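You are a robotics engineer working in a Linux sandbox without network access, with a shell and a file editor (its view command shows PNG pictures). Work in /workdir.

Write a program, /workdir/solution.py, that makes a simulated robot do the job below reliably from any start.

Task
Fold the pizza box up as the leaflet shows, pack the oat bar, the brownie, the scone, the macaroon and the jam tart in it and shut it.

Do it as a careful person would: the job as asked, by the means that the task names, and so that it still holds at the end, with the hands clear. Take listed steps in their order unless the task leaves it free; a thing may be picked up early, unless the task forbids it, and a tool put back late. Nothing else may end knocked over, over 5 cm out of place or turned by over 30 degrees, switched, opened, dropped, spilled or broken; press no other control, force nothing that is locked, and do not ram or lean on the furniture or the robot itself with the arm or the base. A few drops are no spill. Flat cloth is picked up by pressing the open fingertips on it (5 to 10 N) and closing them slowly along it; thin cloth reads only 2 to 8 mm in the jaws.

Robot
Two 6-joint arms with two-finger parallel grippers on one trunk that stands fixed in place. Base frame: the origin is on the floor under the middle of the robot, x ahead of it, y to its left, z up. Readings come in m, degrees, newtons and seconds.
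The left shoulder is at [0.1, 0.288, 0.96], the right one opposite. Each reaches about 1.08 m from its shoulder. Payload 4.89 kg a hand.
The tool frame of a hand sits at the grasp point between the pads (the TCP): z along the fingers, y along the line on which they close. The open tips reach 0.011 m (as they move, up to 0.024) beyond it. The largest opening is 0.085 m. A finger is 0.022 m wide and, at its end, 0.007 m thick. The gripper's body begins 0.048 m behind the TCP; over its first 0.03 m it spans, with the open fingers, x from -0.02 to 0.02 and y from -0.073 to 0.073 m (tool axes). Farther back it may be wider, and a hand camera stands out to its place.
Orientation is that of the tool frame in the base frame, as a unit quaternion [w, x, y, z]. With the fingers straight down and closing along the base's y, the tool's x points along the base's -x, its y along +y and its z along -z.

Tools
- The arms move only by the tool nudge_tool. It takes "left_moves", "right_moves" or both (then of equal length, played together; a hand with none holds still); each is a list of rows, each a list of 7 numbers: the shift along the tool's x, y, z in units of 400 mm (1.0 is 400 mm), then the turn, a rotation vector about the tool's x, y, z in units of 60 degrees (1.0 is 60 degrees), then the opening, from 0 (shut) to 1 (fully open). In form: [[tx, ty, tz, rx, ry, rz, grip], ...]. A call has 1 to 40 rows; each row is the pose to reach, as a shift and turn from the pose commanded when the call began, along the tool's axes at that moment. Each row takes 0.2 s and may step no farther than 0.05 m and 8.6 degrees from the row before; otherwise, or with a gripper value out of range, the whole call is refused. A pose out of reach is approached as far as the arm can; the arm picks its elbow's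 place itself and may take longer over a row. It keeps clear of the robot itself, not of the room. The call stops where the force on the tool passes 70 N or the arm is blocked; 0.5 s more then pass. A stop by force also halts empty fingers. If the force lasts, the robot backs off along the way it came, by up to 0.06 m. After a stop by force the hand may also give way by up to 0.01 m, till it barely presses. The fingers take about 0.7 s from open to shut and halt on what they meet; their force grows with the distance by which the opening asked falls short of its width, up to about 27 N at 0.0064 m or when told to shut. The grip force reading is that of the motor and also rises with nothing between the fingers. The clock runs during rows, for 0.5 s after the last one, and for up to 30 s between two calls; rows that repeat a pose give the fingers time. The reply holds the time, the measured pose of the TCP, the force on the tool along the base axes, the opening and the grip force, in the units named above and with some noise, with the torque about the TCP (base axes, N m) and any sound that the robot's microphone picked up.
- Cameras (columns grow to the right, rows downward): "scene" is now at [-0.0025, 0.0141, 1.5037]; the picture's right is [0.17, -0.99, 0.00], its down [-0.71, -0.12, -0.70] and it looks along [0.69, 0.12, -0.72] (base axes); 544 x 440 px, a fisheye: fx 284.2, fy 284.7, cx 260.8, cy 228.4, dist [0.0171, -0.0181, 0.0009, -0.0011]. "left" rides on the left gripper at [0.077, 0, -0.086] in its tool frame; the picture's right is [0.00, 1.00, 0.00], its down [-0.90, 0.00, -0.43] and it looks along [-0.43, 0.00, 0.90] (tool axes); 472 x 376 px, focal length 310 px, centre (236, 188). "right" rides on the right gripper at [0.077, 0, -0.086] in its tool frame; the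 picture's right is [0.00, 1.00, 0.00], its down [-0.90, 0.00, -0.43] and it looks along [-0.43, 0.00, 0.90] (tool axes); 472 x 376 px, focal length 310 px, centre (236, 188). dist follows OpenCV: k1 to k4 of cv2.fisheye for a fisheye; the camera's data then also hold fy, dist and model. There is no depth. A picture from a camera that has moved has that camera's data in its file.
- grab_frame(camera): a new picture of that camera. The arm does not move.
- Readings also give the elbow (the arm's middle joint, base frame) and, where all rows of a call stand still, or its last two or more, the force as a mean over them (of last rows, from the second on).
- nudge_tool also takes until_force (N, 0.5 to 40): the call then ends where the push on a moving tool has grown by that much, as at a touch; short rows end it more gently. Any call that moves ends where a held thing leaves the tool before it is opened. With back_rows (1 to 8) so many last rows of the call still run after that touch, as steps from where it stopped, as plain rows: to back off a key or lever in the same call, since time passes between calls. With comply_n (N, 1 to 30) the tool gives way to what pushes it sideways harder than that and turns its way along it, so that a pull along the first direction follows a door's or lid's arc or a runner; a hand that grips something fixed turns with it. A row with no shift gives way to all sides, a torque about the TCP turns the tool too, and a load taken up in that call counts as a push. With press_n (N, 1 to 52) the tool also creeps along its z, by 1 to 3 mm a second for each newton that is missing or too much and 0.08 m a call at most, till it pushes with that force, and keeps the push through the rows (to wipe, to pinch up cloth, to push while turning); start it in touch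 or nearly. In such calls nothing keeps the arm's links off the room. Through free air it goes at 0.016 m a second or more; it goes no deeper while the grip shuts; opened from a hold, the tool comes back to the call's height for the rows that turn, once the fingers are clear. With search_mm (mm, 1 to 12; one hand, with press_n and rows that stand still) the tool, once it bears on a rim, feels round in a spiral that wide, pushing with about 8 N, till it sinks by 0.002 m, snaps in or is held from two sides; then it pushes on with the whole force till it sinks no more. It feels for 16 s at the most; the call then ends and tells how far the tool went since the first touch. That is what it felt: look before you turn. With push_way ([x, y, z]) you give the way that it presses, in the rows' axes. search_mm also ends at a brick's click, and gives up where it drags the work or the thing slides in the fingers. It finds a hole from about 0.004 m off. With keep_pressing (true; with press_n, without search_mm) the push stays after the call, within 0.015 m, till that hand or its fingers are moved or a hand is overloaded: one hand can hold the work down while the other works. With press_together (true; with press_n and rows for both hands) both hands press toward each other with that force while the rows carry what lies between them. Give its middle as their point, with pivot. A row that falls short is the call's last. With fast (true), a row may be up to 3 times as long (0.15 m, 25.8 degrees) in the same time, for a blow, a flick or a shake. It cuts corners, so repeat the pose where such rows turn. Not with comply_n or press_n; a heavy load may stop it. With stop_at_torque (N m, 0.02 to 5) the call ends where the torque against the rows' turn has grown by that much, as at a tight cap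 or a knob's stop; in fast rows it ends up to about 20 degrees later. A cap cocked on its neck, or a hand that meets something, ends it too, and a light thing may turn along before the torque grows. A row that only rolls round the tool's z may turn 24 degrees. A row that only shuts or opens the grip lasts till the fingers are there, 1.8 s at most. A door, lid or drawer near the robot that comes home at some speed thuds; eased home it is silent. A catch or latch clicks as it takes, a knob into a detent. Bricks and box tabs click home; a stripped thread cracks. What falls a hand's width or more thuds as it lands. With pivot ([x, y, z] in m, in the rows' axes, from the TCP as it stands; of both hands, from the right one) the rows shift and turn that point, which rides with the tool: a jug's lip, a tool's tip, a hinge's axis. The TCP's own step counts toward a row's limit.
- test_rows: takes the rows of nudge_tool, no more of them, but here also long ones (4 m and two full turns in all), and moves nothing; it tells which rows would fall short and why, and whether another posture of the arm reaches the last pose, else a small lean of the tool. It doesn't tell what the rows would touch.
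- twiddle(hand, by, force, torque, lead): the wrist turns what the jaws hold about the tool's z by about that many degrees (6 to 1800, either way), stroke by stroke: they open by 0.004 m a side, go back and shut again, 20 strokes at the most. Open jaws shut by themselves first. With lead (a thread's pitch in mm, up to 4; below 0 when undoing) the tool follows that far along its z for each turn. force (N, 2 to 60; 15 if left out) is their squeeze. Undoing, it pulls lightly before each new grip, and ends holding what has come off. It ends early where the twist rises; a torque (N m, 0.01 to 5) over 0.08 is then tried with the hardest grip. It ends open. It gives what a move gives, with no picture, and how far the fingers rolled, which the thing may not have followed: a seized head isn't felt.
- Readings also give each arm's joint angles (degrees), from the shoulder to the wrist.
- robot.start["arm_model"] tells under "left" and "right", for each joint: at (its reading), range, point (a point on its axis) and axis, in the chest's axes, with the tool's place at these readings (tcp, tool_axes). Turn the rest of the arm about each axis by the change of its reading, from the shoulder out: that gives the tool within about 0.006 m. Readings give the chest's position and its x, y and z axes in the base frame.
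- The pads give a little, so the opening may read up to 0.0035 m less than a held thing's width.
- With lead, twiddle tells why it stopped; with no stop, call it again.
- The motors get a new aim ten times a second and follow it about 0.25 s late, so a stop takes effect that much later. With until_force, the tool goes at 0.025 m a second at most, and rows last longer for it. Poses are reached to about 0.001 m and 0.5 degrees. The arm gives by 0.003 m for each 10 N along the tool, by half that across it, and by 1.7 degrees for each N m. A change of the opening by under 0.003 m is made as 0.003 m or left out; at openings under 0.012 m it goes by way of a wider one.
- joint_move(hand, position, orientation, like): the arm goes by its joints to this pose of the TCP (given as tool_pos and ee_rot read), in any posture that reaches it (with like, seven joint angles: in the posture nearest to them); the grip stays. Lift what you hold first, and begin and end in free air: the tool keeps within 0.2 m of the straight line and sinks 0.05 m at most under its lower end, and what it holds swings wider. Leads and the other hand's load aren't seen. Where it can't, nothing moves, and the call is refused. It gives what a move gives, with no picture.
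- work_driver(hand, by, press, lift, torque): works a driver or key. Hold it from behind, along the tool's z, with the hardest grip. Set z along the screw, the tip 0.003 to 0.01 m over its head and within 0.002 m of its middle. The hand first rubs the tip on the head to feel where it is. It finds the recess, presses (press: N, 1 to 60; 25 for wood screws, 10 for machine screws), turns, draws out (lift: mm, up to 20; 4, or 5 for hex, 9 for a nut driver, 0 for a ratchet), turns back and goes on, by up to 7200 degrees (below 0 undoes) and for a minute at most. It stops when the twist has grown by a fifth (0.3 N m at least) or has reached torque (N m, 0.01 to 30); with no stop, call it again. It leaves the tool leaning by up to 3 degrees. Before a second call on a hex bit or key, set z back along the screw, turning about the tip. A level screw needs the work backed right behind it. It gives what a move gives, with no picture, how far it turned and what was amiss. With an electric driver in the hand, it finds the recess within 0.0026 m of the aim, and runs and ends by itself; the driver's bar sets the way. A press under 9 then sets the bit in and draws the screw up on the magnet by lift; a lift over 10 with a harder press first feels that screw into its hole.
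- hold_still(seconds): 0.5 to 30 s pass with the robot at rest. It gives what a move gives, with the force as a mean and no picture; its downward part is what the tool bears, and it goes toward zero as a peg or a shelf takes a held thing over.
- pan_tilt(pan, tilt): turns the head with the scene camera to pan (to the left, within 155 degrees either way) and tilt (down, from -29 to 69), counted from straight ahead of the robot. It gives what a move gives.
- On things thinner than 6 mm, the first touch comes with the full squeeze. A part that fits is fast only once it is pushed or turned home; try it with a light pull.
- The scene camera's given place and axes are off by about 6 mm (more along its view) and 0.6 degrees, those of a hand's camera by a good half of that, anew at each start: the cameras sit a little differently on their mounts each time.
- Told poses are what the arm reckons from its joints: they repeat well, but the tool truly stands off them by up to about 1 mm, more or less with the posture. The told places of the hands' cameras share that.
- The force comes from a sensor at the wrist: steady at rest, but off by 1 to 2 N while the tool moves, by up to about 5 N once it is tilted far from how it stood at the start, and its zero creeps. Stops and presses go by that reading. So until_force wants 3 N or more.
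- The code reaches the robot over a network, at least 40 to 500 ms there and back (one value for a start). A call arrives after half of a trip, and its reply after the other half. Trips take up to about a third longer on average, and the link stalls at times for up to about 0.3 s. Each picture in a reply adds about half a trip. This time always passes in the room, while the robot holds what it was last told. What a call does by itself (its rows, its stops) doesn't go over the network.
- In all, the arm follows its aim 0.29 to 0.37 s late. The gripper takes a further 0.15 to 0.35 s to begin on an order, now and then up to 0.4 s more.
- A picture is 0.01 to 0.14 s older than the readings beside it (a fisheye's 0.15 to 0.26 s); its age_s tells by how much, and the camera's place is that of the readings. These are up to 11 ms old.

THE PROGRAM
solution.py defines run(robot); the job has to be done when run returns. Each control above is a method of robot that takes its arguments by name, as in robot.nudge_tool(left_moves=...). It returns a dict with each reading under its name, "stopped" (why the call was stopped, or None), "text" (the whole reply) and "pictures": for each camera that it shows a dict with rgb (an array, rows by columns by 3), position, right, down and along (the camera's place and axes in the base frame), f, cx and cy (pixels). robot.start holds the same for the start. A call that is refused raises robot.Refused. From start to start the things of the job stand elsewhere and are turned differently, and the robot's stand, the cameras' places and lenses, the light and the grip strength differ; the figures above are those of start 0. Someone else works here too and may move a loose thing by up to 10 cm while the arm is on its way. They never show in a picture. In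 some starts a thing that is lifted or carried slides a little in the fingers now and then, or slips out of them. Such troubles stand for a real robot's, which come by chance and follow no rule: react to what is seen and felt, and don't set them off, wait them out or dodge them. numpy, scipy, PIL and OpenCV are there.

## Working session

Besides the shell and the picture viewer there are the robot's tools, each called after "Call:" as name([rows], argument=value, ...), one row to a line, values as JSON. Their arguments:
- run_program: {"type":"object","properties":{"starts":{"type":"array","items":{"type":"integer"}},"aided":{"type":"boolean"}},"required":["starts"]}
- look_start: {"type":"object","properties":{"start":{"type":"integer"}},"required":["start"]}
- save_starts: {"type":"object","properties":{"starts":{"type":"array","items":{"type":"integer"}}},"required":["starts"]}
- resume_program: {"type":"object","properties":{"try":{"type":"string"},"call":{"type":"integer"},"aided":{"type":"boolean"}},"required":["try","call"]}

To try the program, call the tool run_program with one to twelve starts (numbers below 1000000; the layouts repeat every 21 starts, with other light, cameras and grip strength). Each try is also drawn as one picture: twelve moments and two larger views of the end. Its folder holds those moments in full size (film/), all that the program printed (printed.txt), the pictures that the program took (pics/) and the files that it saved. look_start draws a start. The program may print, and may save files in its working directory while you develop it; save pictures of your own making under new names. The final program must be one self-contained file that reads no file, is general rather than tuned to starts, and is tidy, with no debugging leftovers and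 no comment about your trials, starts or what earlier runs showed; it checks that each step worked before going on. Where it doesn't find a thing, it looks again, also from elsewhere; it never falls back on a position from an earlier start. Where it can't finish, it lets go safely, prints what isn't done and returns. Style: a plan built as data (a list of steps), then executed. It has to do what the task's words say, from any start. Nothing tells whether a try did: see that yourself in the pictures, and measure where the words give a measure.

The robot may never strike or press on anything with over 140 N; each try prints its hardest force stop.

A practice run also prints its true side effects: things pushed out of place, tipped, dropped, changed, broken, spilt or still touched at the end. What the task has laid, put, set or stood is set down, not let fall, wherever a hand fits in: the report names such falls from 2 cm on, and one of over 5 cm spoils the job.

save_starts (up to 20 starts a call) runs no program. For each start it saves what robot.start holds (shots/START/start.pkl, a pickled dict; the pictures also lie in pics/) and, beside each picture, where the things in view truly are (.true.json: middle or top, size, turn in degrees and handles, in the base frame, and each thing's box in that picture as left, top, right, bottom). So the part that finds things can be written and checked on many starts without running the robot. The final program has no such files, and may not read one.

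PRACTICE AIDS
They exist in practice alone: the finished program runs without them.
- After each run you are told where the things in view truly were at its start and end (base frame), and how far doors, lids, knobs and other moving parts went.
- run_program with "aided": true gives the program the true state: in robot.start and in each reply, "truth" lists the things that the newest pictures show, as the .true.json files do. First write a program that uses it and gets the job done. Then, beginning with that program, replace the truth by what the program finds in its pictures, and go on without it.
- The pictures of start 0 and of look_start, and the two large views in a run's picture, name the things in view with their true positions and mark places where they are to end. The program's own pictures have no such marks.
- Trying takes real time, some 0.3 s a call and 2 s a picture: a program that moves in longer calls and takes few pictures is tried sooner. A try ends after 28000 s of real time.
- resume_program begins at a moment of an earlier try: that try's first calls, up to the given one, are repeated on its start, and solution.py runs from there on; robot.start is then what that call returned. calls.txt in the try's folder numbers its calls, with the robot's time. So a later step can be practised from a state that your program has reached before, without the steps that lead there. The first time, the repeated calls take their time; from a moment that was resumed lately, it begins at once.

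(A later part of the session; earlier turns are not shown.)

```bash
cd /workdir && ls && wc -l src/*.py && cat build.sh && cat src/g_plan.py && cat src/dev.py
```

```text
__pycache__
build.sh
pics
runs
shots
solution.py
src
start0
tools
view
   333 src/a_core.py
   116 src/b_model.py
   322 src/b_sight.py
   480 src/c_motion.py
   276 src/d_fold.py
    92 src/dev.py
   202 src/e_lid.py
    21 src/exp.py
   324 src/f_pack.py
    79 src/g_plan.py
    29 src/res.py
  2274 total
#!/bin/sh
cd /workdir/src; cat a_core.py b_model.py b_sight.py c_motion.py d_fold.py e_lid.py f_pack.py g_plan.py dev.py $1 > ../solution.py; python3 -m py_compile ../solution.py


# ---------------------------------------------------------------- the plan

class Step(NamedTuple):
    says: str
    action: object
    arguments: tuple = ()


AT_EDGE = 0.058     # from the table's edge to the base's middle while the lid has to overhang
BASE = [(0, 0), (0, 0.025), (0, -0.025), (0.02, 0.045), (0.02, -0.045), (-0.02, 0.045), (-0.02, -0.045)]
BASE_BACK = [(0, -0.02), (0, -0.04), (0.025, -0.035), (-0.02, -0.035), (0, 0)]
BASE_FRONT = [(0, 0.02), (0, 0.04), (0.025, 0.035), (-0.02, 0.035), (0, 0)]
LID = [(0, -0.23), (0.02, -0.23), (0, -0.19), (-0.02, -0.2), (0, -0.27)]

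PLAN = [
    Step("find the blank", survey),
    Step("fold the near side up", fold_up, ("near side", (-0.05, 0, 0.05, -0.07), [(0.02, 0.02), (0.04, 0), *BASE], 141)),
    Step("draw the blank to the table's edge", slide, ("near side", AT_EDGE, 0.245, 0.04, 0.39)),
    Step("fold the far side up", fold_up, ("far side", (0.05, 0, -0.05), [(-0.018, -0.02), (-0.018, 0.02), *BASE], 141)),
    Step("fold the far front ear in", fold_ear, ("far front ear", BASE_BACK, 147)),
    Step("fold the near front ear in", fold_ear, ("near front ear", BASE_BACK, 147)),
    Step("fold the near back ear in", fold_ear, ("near back ear", BASE_FRONT, 153)),
    Step("fold the far back ear in", fold_ear, ("far back ear", BASE_FRONT, 153)),
    Step("stand the front wall up", raise_front, (BASE_BACK,)),
    Step("roll the front wall over its ears and lock it", roll_wall, (BASE_BACK,)),
    Step("bring the lid within reach of both hands", slide, ("front wall", AT_EDGE, 0.13, 0.13)),
    Step("fold the back wall up", raise_lid, (BASE_FRONT, 1)),
    Step("lay the lid on the table", lay_lid, (BASE_FRONT,)),
    Step("fold the near wing up", fold_up, ("near wing", (0.012, 0.05, -0.025, -0.05), LID, 146)),
    Step("fold the far wing up", fold_up, ("far wing", (-0.012, -0.05, 0.025, 0.05), LID, 146)),
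    Step("fold the flap up", fold_up, ("flap", (0, 0.025), LID, 155)),
    Step("raise the lid", raise_lid, (BASE_FRONT, 9)),
    Step("push the box fully onto the table", slide, ("front wall", 0.11, 0.14, 0.13)),
    *(Step(f"pack the {name}", pack, (name,)) for name in PASTRIES),
    Step("see that all five are in the box", count_pastries),
    Step("shut the lid", shut_lid),
    Step("take the hands away", clear_hands),
]
ATTEMPTS = 5


def withdraw(cell):
    """Take both hands out of whatever they are at, the holding one last."""
    for hand in sorted(HANDS, key=lambda hand: hand == cell.holder) if cell.table else ():
        try:
            if hand == cell.holder:
                cell.let_go()
            cell.rig.back_out(hand, cell.top + CLEAR)
        except Failed as trouble:
            print(f"while backing out, {trouble}")


def carry_out(cell, step):
    for attempt in range(ATTEMPTS):
        cell.doubt = 0.003 * attempt
        try:
            if attempt and step.action is not survey:
                find_again(cell)
            if step.action not in (slide, clear_hands) and adrift(cell, 0.03):
                slide(cell, *cell.berth[0])
            step.action(cell, *step.arguments)
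            return True
        except (Failed, cell.rig.robot.Refused) as trouble:
            print(f"{step.says}: {trouble}")
            if isinstance(trouble, Blocked):
                cell.widen()
            withdraw(cell)
    return False


def run(robot):
    cell = Cell(robot)
    for done, step in enumerate(PLAN):
        if not carry_out(cell, step):
            print("Not done:", "; ".join(rest.says for rest in PLAN[done:]))
            return
    print("The box is folded, packed and shut.")


# ---- development aids
NAMES={n:'pizza box '+n.replace('near wing','right lid wing').replace('far wing','left lid wing').replace('near','right').replace('far','left').replace('flap','lid flap') for n in PANELS if n!='base'}
SHORT={n:''.join(w[0] for w in n.split()) for n in NAMES}; SHORT.update({'far wing':'fwg','near wing':'nwg','flap':'flap','lid':'lid'})
SEEN={}; LOG=[]; TRUTH={}
def note(*a): print('   ',*[np.round(x,4) if isinstance(x,(np.ndarray,float)) else x for x in a])
def say(*a): TRACE.append(' '.join(map(str,a)))
def truth_of(cell,r):
    T={t['name']:t for t in r.get('truth',[])}; TRUTH.update(T)
    ch={SHORT[n]:round(T[k]['now']) for n,k in NAMES.items() if k in T and abs(T[k]['now']-SEEN.get(n,0))>1.5}
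    SEEN.update({n:T[k]['now'] for n,k in NAMES.items() if k in T and SHORT[n] in ch})
    if ch: say('     true',ch)
    return T
def true_pose(T):
    M={'pizza box':('centre',0,0),'pizza box right side':('pivot',-0.0915,0),'pizza box left side':('pivot',0.0915,0),'pizza box front wall':('pivot',0,0.0965),'pizza box back wall':('pivot',0,-0.0965)}
    A=np.array([v[1:] for k,v in M.items() if k in T]); B=np.array([T[k][v[0]][:2] for k,v in M.items() if k in T])
    if len(A)<2: return None
    a,b=A-A.mean(0),B-B.mean(0); psi=math.degrees(math.atan2((a[:,0]*b[:,1]-a[:,1]*b[:,0]).sum(),(a*b).sum()))
    return B.mean(0)-turn(Z,psi)[:2,:2]@A.mean(0),psi
def probe(cell,cam=None):
    if cam: cell.view(cam)
def probe_pastries(cell,found):
    T=getattr(cell,'T',{})
    say('     spot',len(LOG)-1,{n:(((p.foot-[*T[n]['centre'][:2],T[n]['foot_top_z'][0]])*1000).round().tolist() if n in T else '?') for n,p in found.items()},'missed',[n for n in PASTRIES if n in T and n not in found])
def _view(self,camera):
    self.rig.wait(0.6); r=self.rig.robot.grab_frame(camera=camera); self.T=truth_of(self,r)
    v=View(camera,r['pictures'][camera],np.vstack([self.body(h) for h in HANDS]),self.mounts[camera])
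    self.whites[camera].append(v.palest()); v.white=np.median(self.whites[camera],0)
    LOG.append(dict(camera=camera,picture=r['pictures'][camera],arms=v.arms,mount=self.mounts[camera].copy(),truth=self.T,step=STEP[0],t=self.rig.reading.get('t'),
                    carton=self.carton and (self.carton.centre,self.carton.yaw,dict(self.carton.angles)),table=self.table and tuple(self.table),fixtures={k:tuple(b) for k,b in self.fixtures.items()},
                    pastries={k:tuple(b) for k,b in self.pastries.items()},packed=dict(self.packed),aim={h:tuple(p) for h,p in self.rig.aim.items()}))
    return v
Cell.view=_view
def error(cell):
    tp=true_pose(getattr(cell,'T',{}))
    return '' if tp is None else 'err %s %.1f'%(((cell.carton.centre[:2]-tp[0])*1000).round(1),cell.carton.yaw-tp[1])
_fit=Cell.fit
def fit_logged(self,view,watch):
    c=self.carton; ok=_fit(self,view,watch); LOG[-1]['watch']=watch
    (say if ok else print)('     look',len(LOG)-1,view.name,'ok' if ok else 'BAD','moved',((self.carton.centre-c.centre)*1000).round(1)[:2],error(self),{SHORT[n]:round(self.carton.angles[n]) for o in watch for n in o} or '')
    return ok
Cell.fit=fit_logged
STEP=['']; SNAPS={}; TRACE=[]; COUNT=[0]; RESUME=None; ONLY=None
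class Proxy:
    def __init__(s,robot): s._r=robot; s.start=dict(robot.start); s.Refused=robot.Refused
    def __getattr__(s,name):
        def call(**k):
            import inspect
            r=getattr(s._r,name)(**k); COUNT[0]+=1
            h=[h for h in HANDS if h+'_moves' in k]; f=lambda v,n=4:np.round(np.array(v,float),n).tolist()
            who='<'.join(x.function for x in inspect.stack(0)[1:6] if x.function not in('move','shift','carry_out','run'))
            line=f"{COUNT[0]} {r.get('t','')} {name if not h else h[0]} {who}"
            if h and name!='test_rows':
                h=h[0]; o={a:b for a,b in k.items() if 'moves' not in a and a!='push_way'}
                line+=f" n{len(k[h+'_moves'])} {o or ''} p{f(r[h+'_tool_pos'])} F{f(r[h+'_force'],1)} w{r[h+'_gripper_width']} g{r[h+'_finger_force']} oF{f(r[OTHER[h]+'_force'],0)} {r['stopped'] or ''} {[l for l in r['text'].splitlines() if l.startswith('heard') or 'short' in l or 'reach' in l] or ''}"
            TRACE.append(line); return r
        return call
def snapshot(cell):
    d={k:v for k,v in cell.__dict__.items() if k not in('rig','T','carton','table','fixtures','pastries')}
    d.update(carton=cell.carton and (cell.carton.centre,cell.carton.yaw,dict(cell.carton.angles)),table=cell.table and tuple(cell.table),fixtures={k:tuple(b) for k,b in cell.fixtures.items()},pastries={k:tuple(b) for k,b in cell.pastries.items()},aim={h:tuple(p) for h,p in cell.rig.aim.items()},offset=cell.rig.offset,call=COUNT[0])
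    import copy; return copy.deepcopy(d)
def restore(cell,d):
    d=dict(d); COUNT[0]=d.pop('call'); aim=d.pop('aim',None); d.pop('step',None)
    cell.rig.offset=d.pop('offset',cell.rig.offset); d['mounts']={k:np.r_[v,0,0][:8] for k,v in d['mounts'].items()}
    if aim: cell.rig.aim={h:Pose(*p) for h,p in aim.items()}
    d.update(carton=Carton(*d['carton']),table=Table(*d['table']),fixtures={k:Block(*b) for k,b in d['fixtures'].items()},pastries={k:Pastry(*b) for k,b in d['pastries'].items()})
    cell.__dict__.update(d)
_carry_out=carry_out
def carry_out(cell,step):
    global RESUME
    if RESUME:
        if step.says!=RESUME['step']: return True
        restore(cell,RESUME); RESUME=None
    if STEP[0] and STEP[0]==ONLY: SNAPS[step.says]=snapshot(cell); raise SystemExit
    SNAPS[step.says]=snapshot(cell); TRACE.append('== '+step.says)
    STEP[0]=step.says; print('T%.0f'%cell.rig.reading.get('t',0),'c%d'%COUNT[0],step.says); ok=_carry_out(cell,step)
    if step.action is survey and ok:
        print('    ',error(cell),'top %.4f'%cell.top,'table',cell.table.corner[:2].round(3),round(cell.table.length,3),round(cell.table.depth,3),{h[0]:(o[:2]*1000).round(1).tolist() for h,o in cell.rig.offset.items()})
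    return ok
_run=run
def run(robot):
    import pickle
    robot=Proxy(robot)
    if RESUME: robot.start['pictures']={h:dict(rgb=np.zeros((376,472,3),np.uint8),**RESUME['lens'][h]) for h in HANDS}
    lens={h:{k:v for k,v in robot.start['pictures'][h].items() if k!='rgb'} for h in HANDS}
    try: _run(robot)
    except SystemExit: pass
    finally:
        with open('log.pkl','wb') as f: pickle.dump(LOG,f)
        with open('snaps.pkl','wb') as f: pickle.dump({k:{**v,'lens':lens} for k,v in SNAPS.items()},f)
        with open('trace.txt','w') as f: f.write('\n'.join(TRACE)+'\n')
```

```bash
cd /workdir && cat src/a_core.py
```

```text
import contextlib
import functools
import itertools
import math
from typing import NamedTuple

import cv2
import numpy as np
from scipy.ndimage import uniform_filter1d
from scipy.spatial.transform import Rotation

X, Y, Z = np.eye(3)
HANDS = ("left", "right")
OTHER = {"left": "right", "right": "left"}
TABLE_HEIGHT = 0.74     # of a usual table; the first guess for looking and feeling


class Failed(Exception):
    """A step did not do what it should."""


class Blocked(Failed):
    """An arm met something, or would have."""


class NoWay(Failed):
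    """No route was found that keeps clear of everything."""


class OutOfReach(Failed):
    """No way was found to do a stroke."""


class Slipped(Failed):
    """What was carried has left the fingers."""


# ---------------------------------------------------------------- geometry

def unit(v):
    v = np.asarray(v, float)
    return v / math.sqrt(v @ v)


def cross(a, b):
    return np.array([a[1] * b[2] - a[2] * b[1], a[2] * b[0] - a[0] * b[2], a[0] * b[1] - a[1] * b[0]])


def level(v):
    return unit([v[0], v[1], 0.0])


def turn(axis, degrees):
    return cv2.Rodrigues(unit(axis) * math.radians(degrees))[0]


def swing(u, w, degrees):
    """The pair u, w turned so that u goes toward w."""
    c, s = math.cos(math.radians(degrees)), math.sin(math.radians(degrees))
    return u * c + w * s, w * c - u * s


def axes(z, x):
    """Tool axes with the fingers along z and the camera as near to the side x as can be."""
    z = unit(z)
    x = unit(x - z * (x @ z))
    return np.stack([x, cross(z, x), z], 1)


def leaning(toward, degrees):
    """Direction of the fingers when the wrist leans from the upright toward a side."""
    return -swing(Z, toward, degrees)[0]


def degrees_between(A, B):
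    return math.degrees(Rotation.from_matrix(A.T @ B).magnitude())


class Pose(NamedTuple):
    p: np.ndarray
    R: np.ndarray
    grip: float = 0.0

    def shifted(self, by):
        return Pose(self.p + by, self.R, self.grip)

    def opened(self, grip):
        return Pose(self.p, self.R, grip)


class Block(NamedTuple):
    centre: np.ndarray
    R: np.ndarray
    half: np.ndarray
    rounding: float = 0.0


# ---------------------------------------------------------------- the arms' shape

SHOULDER = {"left": np.array([0.06, 0.42, 0.96]), "right": np.array([0.06, -0.42, 0.96])}
MIRROR = {"left": -1.0, "right": 1.0}
UPPER_ARM, FOREARM, STROKE = 0.425, 0.392, 0.085
ROLL_LIMIT = 168
FINGER_BALLS = 8


def tip_depth(grip):
    return 0.024 - 0.013 * grip ** 2.6


def tip_corners(R, grip=0.0):
    """Corners of the fingertips, seen from the TCP."""
    inner = STROKE / 2 * grip
    ys = (-inner - 0.007, -inner, inner, inner + 0.007)
    return np.array([[x, y, tip_depth(grip)] for x in (-0.011, 0.011) for y in ys]) @ R.T


def tip_reach(R, way, grip=0.0):
    return float((tip_corners(R, grip) @ way).max())


def arm_joints(hand, p, z):
    """Places of the arm's joints and the wrist's axis for a tool at p along z; None if out of reach."""
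    s = MIRROR[hand]
    flange = p - 0.242 * z
    out = flange - SHOULDER[hand]
    spread = math.hypot(out[0], out[1])
    if spread < 0.22:
        return None
    ahead, side = swing(X, Y, math.degrees(math.atan2(out[1], out[0]) - s * math.asin(0.134 / spread)))
    axis = cross(z, side)
    if axis @ axis < 0.1:
        return None
    axis = unit(axis)
    wrist = flange - 0.1 * axis
    forearm_end = wrist - s * 0.127 * side
    far, high = (forearm_end - SHOULDER[hand]) @ ahead, forearm_end[2] - SHOULDER[hand][2]
    bend = (far * far + high * high - UPPER_ARM ** 2 - FOREARM ** 2) / (2 * UPPER_ARM * FOREARM)
    if not -0.925 < bend < 0.965:
        return None
    pitch = math.atan2(far, high) - math.atan2(FOREARM * math.sqrt(1 - bend * bend), UPPER_ARM + FOREARM * bend)
    shoulder = SHOULDER[hand] + s * 0.138 * side
    elbow = shoulder + UPPER_ARM * (math.sin(pitch) * ahead + math.cos(pitch) * Z)
    return np.array([shoulder, elbow, elbow - s * 0.131 * side, forearm_end, wrist, flange]), axis


def roll_of(hand, pose):
    """Angle of the last joint; None if the pose is out of reach."""
    arm = arm_joints(hand, pose.p, pose.R[:, 2])
    if arm is None:
        return None
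    x, z = pose.R[:, 0], pose.R[:, 2]
    return math.degrees(math.atan2(x @ cross(arm[1], z), -x @ arm[1]))


def rolled_pose(hand, p, z, roll, grip):
    arm = arm_joints(hand, p, z)
    return arm and Pose(p, axes(z, swing(-arm[1], cross(arm[1], z), roll)[0]), grip)


def hand_balls(grip):
    """Balls (x, y, z, radius) that cover the gripper, in tool axes; the fingers' ends come first."""
    w, t = STROKE / 2 * grip, tip_depth(grip)
    fingers, links = [], []
    for s in (-1, 1):
        knuckle = np.array([0, s * (w + 0.017), t - 0.051])
        crank = np.array([0, s * (0.055 + 0.007 * grip), -0.064 - 0.024 * grip])
        fingers += [(x, s * (w + 0.0035), t - 0.004, 0.005) for x in (-0.007, 0.007)]
        fingers += [(0, s * (w + 0.005), t - 0.016, 0.011), (0, s * (w + 0.008), t - 0.033, 0.012)]
        links += [(*knuckle, 0.018), (*((knuckle + crank) / 2 + s * 0.004 * Y), 0.016), (*crank, 0.014),
                  (0, s * 0.022, -0.083, 0.026)]
    body = [(0, 0, -0.068, 0.028), (0.077, 0, -0.086, 0.021), (0.052, 0, -0.1, 0.013), (-0.042, 0, -0.088, 0.025)]
    body += [(0, 0, z, 0.041) for z in (-0.115, -0.15, -0.185, -0.22)]
    return np.array(fingers + links + body)


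def link_balls():
    """Each ball of the arm as a mix of its joints' places, and the balls' radii."""
    mix, radii, joint = [], [], np.eye(6)
    for k, (count, radius) in enumerate(((7, 0.06), (2, 0.062), (9, 0.045), (4, 0.045), (3, 0.045))):
        mix += [joint[k] * (1 - t) + joint[k + 1] * t for t in np.linspace(0, 1, count)]
        radii += [radius] * count
    caps = [1.2 * joint[4] - 0.2 * joint[5], 1.12 * joint[3] - 0.12 * joint[4]]
    return np.array(mix + caps), np.array(radii + [0.043, 0.045])


LINK_MIX, LINK_RADII = link_balls()


def balls(hand, pose):
    """Balls that cover the gripper and the arm; None if the pose is out of reach."""
    arm = arm_joints(hand, pose.p, pose.R[:, 2])
    if arm is None:
        return None
    gripper = hand_balls(pose.grip)
    gripper[:, :3] = pose.p + gripper[:, :3] @ pose.R.T
    return np.vstack([gripper, np.c_[LINK_MIX @ arm[0], LINK_RADII]])


def ball_gap(A, B):
    square = (A[:, :3] ** 2).sum(1)[:, None] + (B[:, :3] ** 2).sum(1) - 2 * A[:, :3] @ B[:, :3].T
    a, b = (radii + 0.004 * (radii > 0.042) for radii in (A[:, 3], B[:, 3]))
    return float((np.sqrt(np.maximum(square, 0)) - a[:, None] - b).min())


def block_gap(A, blocks):
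    if not blocks:
        return 1.0
    centre, R, half, rounding = (np.array(part) for part in zip(*blocks))
    out = np.abs((A[None, :, :3] - centre[:, None]) @ R) - half[:, None]
    distance = np.linalg.norm(np.maximum(out, 0), axis=2) + np.minimum(out.max(2), 0)
    return float((distance - rounding[:, None] - A[:, 3]).min())


# ---------------------------------------------------------------- driving the robot

class Rig:
    """Turns poses in the base frame into the robot's relative rows and keeps the last readings."""

    def __init__(self, robot):
        self.robot = robot
        self.reading = robot.start
        self.offset = {hand: np.zeros(3) for hand in HANDS}
        self.aim = {hand: self.measured(hand, min(1.0, self.width(hand) / STROKE)) for hand in HANDS}
        self.trail = {hand: [] for hand in HANDS}
        self.clicks = 0

    def measured(self, hand, grip=0.0):
        w, x, y, z = self.reading[hand + "_ee_rot"]
        return Pose(self.place(hand), Rotation.from_quat([x, y, z, w]).as_matrix(), grip)

    def place(self, hand):
        return np.array(self.reading[hand + "_tool_pos"], float) + self.offset[hand]

    def correct(self, hand, offset):
        """Note by how much a tool stands off the place that its arm tells."""
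        self.aim[hand] = self.aim[hand].shifted(offset - self.offset[hand])
        self.offset[hand] = offset

    def force(self, hand):
        return np.array(self.reading[hand + "_force"], float)

    def width(self, hand):
        return self.reading[hand + "_gripper_width"]

    def tip_height(self, hand):
        now = self.measured(hand)
        return now.p[2] - tip_reach(now.R, -Z, self.aim[hand].grip)

    def settle(self, hand):
        """In free air: take over the measured pose if stops or presses have shifted the commanded one."""
        aim = self.aim[hand]
        now = self.measured(hand, aim.grip)
        if np.linalg.norm(now.p - aim.p) > 0.0012 or degrees_between(now.R, aim.R) > 0.7:
            self.aim[hand] = now

    def take(self, reply):
        self.reading = reply
        self.clicks += sum(line.count("click") for line in reply["text"].splitlines() if line.startswith("heard"))

    def move(self, hand, poses, step=0.04, dwell=0, check=None, **options):
        """Go through the poses in straight lines. Returns whether a touch that was asked for ended it.
        With check, the grip stays as it is, and check is called whenever the load seems to have left it."""
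        rows, last = [], self.aim[hand]
        for pose in poses:
            twist = Rotation.from_matrix(last.R.T @ pose.R).as_rotvec()
            count = max(1, math.ceil(np.linalg.norm(pose.p - last.p) / step - 1e-6),
                        math.ceil(math.degrees(np.linalg.norm(twist)) / 8.2))
            grip = self.aim[hand].grip if check else pose.grip
            rows += [Pose(last.p + (pose.p - last.p) * t, last.R @ cv2.Rodrigues(twist * t)[0], grip)
                     for t in np.arange(1, count + 1) / count]
            last = pose
        rows += rows[-1:] * dwell
        for first in range(0, len(rows), 40):
            part, origin = rows[first:first + 40], self.aim[hand]
            moves = [[*(origin.R.T @ (p - origin.p) / 0.4).tolist(),
                      *(Rotation.from_matrix(origin.R.T @ R).as_rotvec(degrees=True) / 60).tolist(), float(grip)]
                     for p, R, grip in part]
            self.take(self.robot.nudge_tool(**{hand + "_moves": moves}, **options))
            why = self.reading["stopped"] or ("out of reach" in self.reading["text"] and "out of reach")
            if not why:
                self.aim[hand] = part[-1]
                self.trail[hand] += part
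                continue
            reached = min(range(len(part)), key=lambda k: np.linalg.norm(part[k].p - self.place(hand)))
            self.aim[hand] = now = self.measured(hand, part[reached].grip)
            self.trail[hand] += part[:reached]
            if "left the tool" in why:
                if check:
                    check()
                return self.move(hand, rows[first + reached:], step, check=check, **options)
            if "limit" in why:
                self.aim[OTHER[hand]] = self.measured(OTHER[hand], self.aim[OTHER[hand]].grip)
            if "blocked" in why or "reach" in why:
                raise Blocked(f"the {hand} hand was stopped: {why}")
            if "until_force" in options and "limit" not in why:
                self.aim[hand] = Pose(now.p, part[-1].R, now.grip)
                return True
            raise Failed(f"the {hand} hand was stopped: {why}")
        return False

    def shift(self, hand, by, **options):
        return self.move(hand, [self.aim[hand].shifted(by)], **options)

    def grip(self, hand, opening, **options):
        self.move(hand, [self.aim[hand].opened(opening)], **options)

    def grip_force(self, hand):
        forces = []
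        for _ in range(3):
            self.wait(0.5)
            forces.append(self.reading[hand + "_finger_force"])
        say("grip force", forces)
        return np.median(forces)

    def press(self, hand, newtons, rows=8, **options):
        push_way = (self.aim[hand].R.T @ -Z).tolist()
        self.move(hand, [self.aim[hand]] * rows, press_n=newtons, push_way=push_way, **options)

    def wait(self, seconds):
        self.take(self.robot.hold_still(seconds=seconds))

    def picture(self, camera):
        """A picture taken once arm and head have come to rest."""
        self.wait(0.6)
        return self.robot.grab_frame(camera=camera)["pictures"][camera]

    def back_out(self, hand, height):
        """Go back along the way the hand came until it is at this height."""
        if self.aim[hand].p[2] < height:
            way = list(itertools.takewhile(lambda pose: pose.p[2] < height, reversed(self.trail[hand])))
            self.move(hand, way[:120], step=0.02)
            self.shift(hand, max(height - self.aim[hand].p[2], 0) * Z, step=0.02)
```

```bash
cd /workdir && cat src/b_model.py src/b_sight.py
```

```text
# ---------------------------------------------------------------- the carton

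CARD = 0.003


class Panel(NamedTuple):
    parent: str
    crease: tuple      # middle of the crease on the flat blank
    outward: tuple
    outline: tuple     # corners as (along the crease, away from it)

    @property
    def length(self):
        return max(out for _, out in self.outline)


def both_ends(*half):
    return tuple(half) + tuple((-along, out) for along, out in reversed(half))


def carton_panels():
    """The blank: x leads away from the robot, y toward the front wall. Along a crease is outward turned left."""
    panels = {
        "base": Panel("", (0, -0.0965), (0, 1), both_ends((0.0915, 0), (0.0915, 0.193))),
        "front wall": Panel("base", (0, 0.0965), (0, 1), both_ends((0.0925, 0), (0.0925, 0.05))),
        "wall top": Panel("front wall", (0, 0.1465), (0, 1), both_ends((0.088, 0), (0.088, 0.007))),
        "inner wall": Panel("wall top", (0, 0.1535), (0, 1), both_ends((0.088, 0), (0.085, 0.047))),
        "back wall": Panel("base", (0, -0.0965), (0, -1), both_ends((0.0925, 0), (0.0925, 0.05))),
        "lid": Panel("back wall", (0, -0.1465), (0, -1), both_ends((0.087, 0), (0.087, 0.183))),
        "flap": Panel("lid", (0, -0.3295), (0, -1), both_ends((0.081, 0), (0.069, 0.041))),
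    }
    wing = ((-0.084, 0), (-0.0685, 0.0413), (0.038, 0.0413), (0.066, 0.027), (0.079, 0.014), (0.085, 0))
    for name, s in (("near", -1), ("far", 1)):
        side = f"{name} side"
        panels[side] = Panel("base", (s * 0.0915, 0), (s, 0), both_ends((0.093, 0), (0.093, 0.05)))
        panels[f"{name} wing"] = Panel("lid", (s * 0.087, -0.238), (s, 0), tuple((s * a, b) for a, b in wing))
        for end, e, length in (("front", 1, 0.059), ("back", -1, 0.058)):
            ear = ((-0.0225, 0), (-0.0225, length), (0.0125, length), (0.0225, length - 0.019), (0.0225, 0))
            panels[f"{name} {end} ear"] = Panel(side, (s * 0.117, e * 0.093), (0, e),
                                                tuple((-s * e * a, b) for a, b in ear))
    return panels


PANELS = carton_panels()


class Carton:
    """Where the carton lies and how far each crease is folded."""

    def __init__(self, centre, yaw, angles=None):
        self.centre, self.yaw = np.array(centre, float), yaw
        self.angles = {**dict.fromkeys(PANELS, 0.0), **(angles or {})}
        self.x, self.y = swing(X, Y, yaw)
        self.frames = {}

    def at(self, x, y, z=0.0):
        return self.centre + x * self.x + y * self.y + z * Z

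    def contains(self, point):
        return max(abs((point - self.centre) @ self.x), abs((point - self.centre) @ self.y)) < 0.092

    def folded(self, angles):
        return Carton(self.centre, self.yaw, {**self.angles, **angles})

    def placed(self, centre, yaw):
        return Carton(centre, yaw, self.angles)

    def frame(self, name):
        """Rotation and shift that take points of the flat blank to where this panel has them."""
        if not name:
            return np.stack([self.x, self.y, Z], 1), self.at(0, 0, CARD / 2)
        if name not in self.frames:
            panel = PANELS[name]
            R, t = self.frame(panel.parent)
            fold = turn(cross((*panel.outward, 0), Z), self.angles[name])
            pivot = np.array([*panel.crease, 0])
            self.frames[name] = R @ fold, t + R @ (pivot - fold @ pivot)
        return self.frames[name]

    def crease(self, name, along=0.0):
        """A point on a crease, the way its panel points while unfolded, and the way it folds."""
        panel = PANELS[name]
        R, t = self.frame(panel.parent)
        out, inner = R @ (*panel.outward, 0), R[:, 2]
        return t + R @ (*panel.crease, 0) + along * cross(inner, out), out, inner

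    def plate(self, name):
        """The middle of a panel's crease and its axes: along the crease, away from it, to its inner face."""
        point, out, inner = self.crease(name)
        away, face = swing(out, inner, self.angles[name])
        return point, cross(inner, out), away, face

    def corners(self, name):
        point, along, away, _ = self.plate(name)
        return point + np.array(PANELS[name].outline) @ [along, away]

    def blocks(self, without=()):
        """The panels that stand off the table."""
        found = []
        for name, panel in PANELS.items():
            point, along, away, face = self.plate(name)
            middle = point + away * panel.length / 2
            if name not in without and middle[2] > self.centre[2] + CARD:
                half = (max(abs(a) for a, _ in panel.outline), panel.length / 2, CARD / 2)
                found.append(Block(middle, np.stack([along, away, face], 1), np.array(half)))
        return found


def either(name, *angles):
    return [{name: angle} for angle in angles]


def with_children(name):
    return [name] + [n for child, panel in PANELS.items() if panel.parent == name for n in with_children(child)]



# ---------------------------------------------------------------- pictures

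class View:
    """A picture, its camera, and the balls of the arms that may hide things from it."""

    def __init__(self, name, picture, arms, mount):
        self.name, self.lens, self.arms = name, picture, arms
        self.shape = np.array(picture["rgb"].shape[:2])
        self.white = None
        self.mount(mount)

    def rgb(self):
        return cv2.GaussianBlur(np.asarray(self.lens["rgb"], np.float32), (0, 0), 0.6)

    def palest(self):
        rgb = self.rgb[::4, ::4].reshape(-1, 3)
        return np.median(rgb[rgb[:, 2] >= np.percentile(rgb[:, 2], 90)], 0)

    def shades(self):
        return np.dstack([tint(self.rgb) / 0.09, np.log(self.rgb[..., 1] + 8) / 0.4])

    def looks(self):
        """Hue and the log of colourfulness, which glare leaves alone, the log of brightness, and the grain."""
        r, g, b = cv2.split((cv2.GaussianBlur(self.rgb, (0, 0), 0.8) + 4) / (np.float32(self.white) + 4))
        blue = np.log(self.rgb[..., 2] + 4)
        grain = cv2.GaussianBlur(np.minimum(np.abs(blue - cv2.GaussianBlur(blue, (0, 0), 2.5)), 0.08), (0, 0), 2)
        return np.dstack([np.degrees(np.arctan2(g - b, r - g)), np.log(np.hypot(g - b, r - g) + 1e-4), np.log(g), grain])

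    def mount(self, error):
        """Correct the camera's told place by a shift and a turn in its own axes, and by its arm's level offset."""
        told = np.stack([self.lens[key] for key in ("right", "down", "along")], 1)
        self.place = self.lens["position"] + told @ error[:3] + (*error[6:], 0)
        self.R = told @ cv2.Rodrigues(np.array(error[3:6]))[0]

    def pixels(self, points):
        seen, lens = (points - self.place) @ self.R, self.lens
        if lens.get("model") == "fisheye":
            aside = np.hypot(seen[..., 0], seen[..., 1]) + 1e-9
            angle = np.arctan2(aside, seen[..., 2])
            scale = angle * np.polyval([*lens["dist"][::-1], 1], angle ** 2) / aside
        else:
            scale = 1 / np.maximum(seen[..., 2], 1e-3)
        return seen[..., :2] * scale[..., None] * [lens["f"], lens.get("fy", lens["f"])] + [lens["cx"], lens["cy"]]

    def at(self, pixels, layers=None):
        flat = pixels.reshape(len(pixels), -1, 2).astype(np.float32)
        layers = self.rgb if layers is None else layers
        return cv2.remap(layers, flat, None, cv2.INTER_LINEAR).reshape(pixels.shape[:-1] + layers.shape[2:])

    def sees(self, points):
        pixels = self.pixels(points)
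        inside = ((pixels > 3) & (pixels < self.shape[::-1] - 4)).all(-1)
        return inside & in_sight(self.place, self.R[:, 2], points, self.arms)


def in_sight(eye, along, points, arms):
    """Whether points lie ahead of an eye with no ball of the arms in between."""
    rays = (points - eye).astype(np.float32)
    length = np.linalg.norm(rays, axis=-1)
    rays /= length[..., None]
    free = rays @ along > 0.55
    for *centre, radius in arms:
        to = centre - eye
        if to @ to > (radius + 0.02) ** 2:
            ahead = rays @ to
            free &= (ahead < math.sqrt(to @ to - (radius * 1.1) ** 2)) | (ahead > length)
    return free


def grid(centre, x, half, pitch):
    """Points of a level raster: rows run along x, columns to its left."""
    rows, columns = (np.arange(-round(h / pitch), round(h / pitch) + 1) * pitch for h in half)
    return centre + rows[:, None, None] * x + columns[None, :, None] * cross(Z, x)


def tint(rgb):
    """How much more red than green and green than blue a colour has, whatever its brightness."""
    return -np.diff(np.log(rgb + 8), axis=-1)


def stencil(polygons, shape):
    mask = np.zeros(shape, np.uint8)
    for polygon in polygons:
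        cv2.fillConvexPoly(mask, cv2.convexHull(np.round(np.clip(polygon, -3e3, 3e3) * 16).astype(np.int32)), 1, shift=4)
    return mask


def grown(mask, cells):
    size = 2 * abs(cells) + 1
    change = cv2.dilate if cells > 0 else cv2.erode
    return change(mask.astype(np.uint8), cv2.getStructuringElement(cv2.MORPH_ELLIPSE, (size, size))) > 0


def shadows(carton, eye):
    """Each panel as it covers the table when seen from the eye."""
    return [eye + (c - eye) * ((carton.centre[2] - eye[2]) / (c[:, 2:] - eye[2])) for c in map(carton.corners, PANELS)]


def covered(carton, eye, points):
    """The cells of a raster that the carton covers."""
    steps = np.stack([points[0, 1] - points[0, 0], points[1, 0] - points[0, 0]], 1)
    return stencil([(c - points[0, 0]) @ steps / (steps[:, 0] @ steps[:, 0]) for c in shadows(carton, eye)], points.shape[:2])


# ---------------------------------------------------------------- finding the carton

def search_carton(view, guess, reach, turns):
    """The place within reach of a guess where the carton's outline covers card and has none around it, with a score."""
    pitch = 0.005
    points = grid(guess.centre, X, (reach + 0.43, reach + 0.43), pitch)
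    rgb, seen = view.at(view.pixels(points)), view.sees(points)
    brightness = np.percentile(rgb[seen][:, 1], 85) if seen.any() else 1.0
    card = (np.clip((rgb[..., 1] - rgb[..., 2]) / brightness, 0, 0.3) - 0.13) * seen
    patch, best = grid(guess.centre, X, (0.43, 0.43), pitch), (-1.0, guess)
    for yaw in guess.yaw + turns:
        inside = covered(guess.placed(guess.centre, yaw), view.place, patch) > 0
        ring = grown(inside, 6) & ~inside
        weights = inside / inside.sum() - ring / ring.sum()
        scores = cv2.matchTemplate(card.astype(np.float32), weights.astype(np.float32), cv2.TM_CCORR)
        row, column = np.unravel_index(scores.argmax(), scores.shape)
        if scores[row, column] > best[0]:
            best = (scores[row, column], guess.placed(points[row + len(patch) // 2, column + len(patch) // 2], yaw))
    return best


def outline_marks():
    """Points along the panels' edges, except at the tabs: panel, place (along, away) and the edge's direction."""
    marks = []
    for k, panel in enumerate(PANELS.values()):
        corners = np.array(panel.outline)
        for a, b in zip(corners, np.roll(corners, -1, 0)):
            length = np.linalg.norm(b - a)
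            count = int(length / 0.006)
            marks += [(k, *(a + (b - a) * t / count), *(b - a) / length) for t in range(1, count)]
    return np.array([mark for mark in marks if mark[0] != list(PANELS).index("inner wall") or not 0.032 < abs(mark[1]) < 0.07])


MARKS = outline_marks()


def mark_places(carton, marks):
    """Each mark's place, the direction of its edge and the normal of its panel."""
    point, along, away, face = np.array([carton.plate(name) for name in PANELS])[marks[:, 0].astype(int)].transpose(1, 0, 2)
    return point + marks[:, 1:2] * along + marks[:, 2:3] * away, marks[:, 3:4] * along + marks[:, 4:5] * away, face


def contour(carton, view):
    """The marks on the carton's contour in a view, which face of the card shows there, and the contour's normals."""
    faces = [[carton.corners(name) + s * CARD / 2 * carton.plate(name)[3] for s in (-1, 1)] for name in PANELS]
    mask = stencil([2 * view.pixels(np.vstack(both)) for both in faces], 2 * view.shape)
    points, edge, face = mark_places(carton, MARKS)
    pixels = view.pixels(points)
    normals = (view.pixels(points + 0.001 * edge) - pixels) @ [[0, 1], [-1, 0]]
    normals /= np.linalg.norm(normals, axis=1)[:, None] + 1e-9
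    thickness = view.pixels(points + CARD / 2 * face) - pixels
    found = []
    for normal in (normals, -normals):
        side = np.sign((thickness * normal).sum(1))
        probes = (pixels + side[:, None] * thickness)[:, None] + normal[:, None] * np.array([-4, 1.2, 3, 6])[:, None]
        filled = cv2.remap(mask, 2 * probes.astype(np.float32), None, cv2.INTER_NEAREST)
        found.append(np.c_[MARKS, side, normal][(filled == [1, 0, 0, 0]).all(1) & view.sees(points)])
    return np.vstack(found)


def contour_pixels(carton, view, marks):
    points, _, face = mark_places(carton, marks)
    return view.pixels(points + marks[:, 5:6] * face * CARD / 2)


def card_edges(view, pixels, normals, reach):
    """How far along each normal the card gives way to the table; nan where it doesn't."""
    steps = np.arange(-reach - 2.5, reach + 3, 0.5)
    rgb = view.at(pixels[:, None] + steps[:, None] * normals[:, None])
    brown = rgb[..., 0] - rgb[..., 2]
    hue = tint(rgb).sum(-1)
    inner, outer = np.s_[:, :-10], np.s_[:, 10:]
    likely = (hue[inner] - hue[outer] > 0.25) & (rgb[..., 2][outer] > 1.15 * rgb[..., 2][inner])
    fall = (brown[:, 3:-7] - brown[:, 7:-3]) / (np.maximum(brown[inner], 0) + 10)
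    best = (fall * likely * (1 - 0.3 * np.abs(steps[5:-5]) / reach)).argmax(1)
    rows = np.arange(len(pixels))
    window = brown[rows[:, None], best[:, None] + np.arange(11)]
    share = np.clip((window - window[:, -1:]) / np.maximum(window[:, :1] - window[:, -1:], 1), 0, 1)
    return np.where(likely[rows, best] & (fall[rows, best] > 0.15), steps[best] + 0.5 * share.sum(1) - 0.25, np.nan)


def fit_carton(carton, views, play, mounts=None, height_play=1e-6):
    """Fit the carton's contour to the views. play tells how far panels may be off, in degrees. If mounts are
    given, they are fitted too. Returns the carton and, for each view, the marks it should show and which it does."""
    names, cameras = list(play), sorted({view.name for view in views}) if mounts else []
    spread = [0.02, 0.02, height_play, 3.0, *play.values()]
    for camera in cameras:
        spread += [0.006] * 3 + [0.008] * 3 + [1e-6] * 2 if camera == "scene" else [0.003] * 3 + [0.005] * 3 + [0.0012] * 2
    spread = np.array(spread)

    def model(state):
        values = state * spread
        for view in views if mounts else ():
            mounts[view.name] = values[4 + len(names):].reshape(-1, 8)[cameras.index(view.name)]
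            view.mount(mounts[view.name])
        bent = {name: carton.angles[name] + change for name, change in zip(names, values[4:])}
        return Carton(carton.centre + values[:3], carton.yaw + values[3], {**carton.angles, **bent})

    state = np.zeros(len(spread))
    for reach in (28, 16, 10, 6, 4, 3):
        now, matches = model(state), []
        for view in views:
            marks = contour(now, view)
            if len(marks):
                pixels = contour_pixels(now, view, marks)
                offsets = card_edges(view, pixels, marks[:, 6:], min(reach, 6) if view.name == "scene" else reach)
                matches.append((view, marks, (pixels * marks[:, 6:]).sum(1) + offsets))
        if not matches:
            return carton, []

        def misses(state):
            now = model(state)
            return np.concatenate([(contour_pixels(now, view, marks) * marks[:, 6:]).sum(1) - target
                                   for view, marks, target in matches])

        miss = misses(state)
        slopes = np.stack([(misses(state + 0.01 * e) - miss) / 0.01 for e in np.eye(len(state))], 1)
        found, change = np.isfinite(miss), np.zeros(len(state))
        for scale in np.geomspace(reach, reach / 5, 6):
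            weights = 0.5 / (1 + ((miss[found] + slopes[found] @ change) / scale) ** 2) ** 2
            weighted = slopes[found].T * weights
            change = -np.linalg.solve(weighted @ slopes[found] + np.eye(len(state)), weighted @ miss[found] + state)
        state = state + change
    good = np.split(np.abs(np.nan_to_num(misses(state), nan=9)) < 1.5, np.cumsum([len(m[1]) for m in matches]))
    return model(state), [(view, marks, hits) for (view, marks, _), hits in zip(matches, good)]


# ---------------------------------------------------------------- finding the table and the board

class Table(NamedTuple):
    """The table top: its front edge's right end, the level direction away from that edge, its length and depth."""
    corner: np.ndarray
    inward: np.ndarray
    length: float
    depth: float

    @property
    def R(self):
        return np.stack([self.inward, cross(Z, self.inward), Z], 1)

    def local(self, points):
        return (points - self.corner) @ self.R

    def block(self, low, high):
        low, high = np.array(low), np.array(high)
        return Block(self.corner + self.R @ (low + high) / 2, self.R, (high - low) / 2)


def bare_table(view, carton, points):
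    """The cells of a raster that look like the table around the carton."""
    rgb, seen = view.at(view.pixels(points)), view.sees(points)
    card = covered(carton, view.place, points)
    around = rgb[grown(card, 10) & ~grown(card, 3) & seen]
    around = around[around[:, 2] >= np.median(around[:, 2])]
    colour = np.median(around, 0)
    off = np.abs(tint(cv2.blur(rgb, (3, 3))) - tint(colour))
    return grown(grown(seen & (off < [0.065, 0.11]).all(-1) & (rgb[..., 1] > 0.62 * colour[1]), -1), 1), card, seen


def find_table(view, carton):
    pitch = 0.004
    points = grid(carton.centre, carton.x, (0.6, 0.9), pitch)
    bare, card, seen = bare_table(view, carton, points)
    rim = points[1:][bare[1:] & ~bare[:-1] & (grown(seen, -3) & ~grown(card, 3))[1:]] - carton.centre
    best = (0, None)
    for yaw in np.arange(-45, 45, 0.5):
        depth = rim @ swing(carton.x, carton.y, yaw)[0]
        counts = np.convolve(np.histogram(depth, np.arange(-0.4, 0.0, pitch))[0], np.ones(3), "same")
        if counts.max() > best[0]:
            best = (counts.max(), rim[np.abs(depth + 0.4 - (counts.argmax() + 0.5) * pitch) < 0.01])
    if best[0] < 0.15 / pitch:
        raise Failed("the table's edge was not found")
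    middle = best[1].mean(0)
    inward = unit(cross(np.linalg.svd(best[1] - middle, full_matrices=False)[2][0], Z))
    inward *= -np.sign(inward @ middle)
    front = Table(carton.centre + middle - inward * pitch / 2, inward, 0.0, 0.0)
    strip = grid(front.corner, inward, (0.016, 0.9), pitch)
    cells = np.rint((strip - points[0, 0]) @ np.stack([carton.x, carton.y], 1) / pitch).astype(int)
    cells = tuple(np.clip(cells[..., k], 0, bare.shape[k] - 1) for k in (0, 1))
    edge = (bare[cells][-1] & ~bare[cells][0]) | card[cells].any(0)
    edge = np.flatnonzero(np.convolve(edge, np.ones(7), "same") == 7)
    hidden = np.r_[~grown(seen, -3)[cells].all(0)[:edge.min() - 4][::-1][:40], False].argmin()
    right, left = (np.array([edge.min() - 3 - hidden, edge.max() + 3]) - strip.shape[1] // 2) * pitch
    depth, along, _ = front.local(points[bare]).T
    far = np.percentile(depth[(along > left - 0.2) & (along < left)], 99.5)
    return Table(front.corner + right * front.R[:, 1], inward, left - right, far)


def find_leaflet(view, carton, table):
    """The block behind the blank in which the leaflet stands, wide enough for all that hides the wall there."""
    along = np.arange(0.05, table.length - 0.05, 0.005)
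    behind = table.corner + np.array([[(table.depth + d, a, 0) for a in along] for d in np.arange(0.02, 0.1, 0.01)]) @ table.R.T
    pink = tint(view.at(view.pixels(behind))) @ [1, -1]
    other = np.median(pink, 0) < np.median(pink[:, -30:]) - 0.06
    other = along[np.convolve(other | ~view.sees(behind).all(0), np.ones(9), "same") > 7]
    foot = max(table.depth - 0.13, *(table.local(carton.corners(name))[:, 0].max() for name in PANELS))
    return table.block((foot, other.min(initial=table.length / 2) - 0.02, 0), (table.depth, other.max(initial=0.1) + 0.02, 0.32))


def find_board(view, carton, table):
    """The block that the serving board and the pastries on it take up."""
    pitch = 0.004
    points = grid(table.corner + table.R @ (table.depth / 2, table.length / 2, 0) + 0.008 * Z, table.inward,
                  (table.depth / 2 - 0.005, table.length / 2 - 0.005), pitch)
    rgb = view.at(view.pixels(points))
    bare, card, seen = bare_table(view, carton, points)
    colour = np.median(rgb[bare], 0)
    wood = seen & ~grown(card, 2) & (rgb[..., 2] < 0.55 * colour[2]) & (tint(rgb)[..., 0] > tint(colour)[0] + 0.15)
    count, labels, stats, _ = cv2.connectedComponentsWithStats(grown(grown(grown(wood, 2), -5), 3).astype(np.uint8))
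    if count < 2 or stats[1:, 4].max() * pitch ** 2 < 0.02:
        raise Failed("the serving board was not found")
    centre, size, yaw = cv2.minAreaRect(points[labels == 1 + stats[1:, 4].argmax()][:, :2].astype(np.float32))
    return Block(np.array([*centre, table.corner[2] + 0.018]), turn(Z, yaw), np.array([*size, 0.036]) / 2 + pitch / 2)
```

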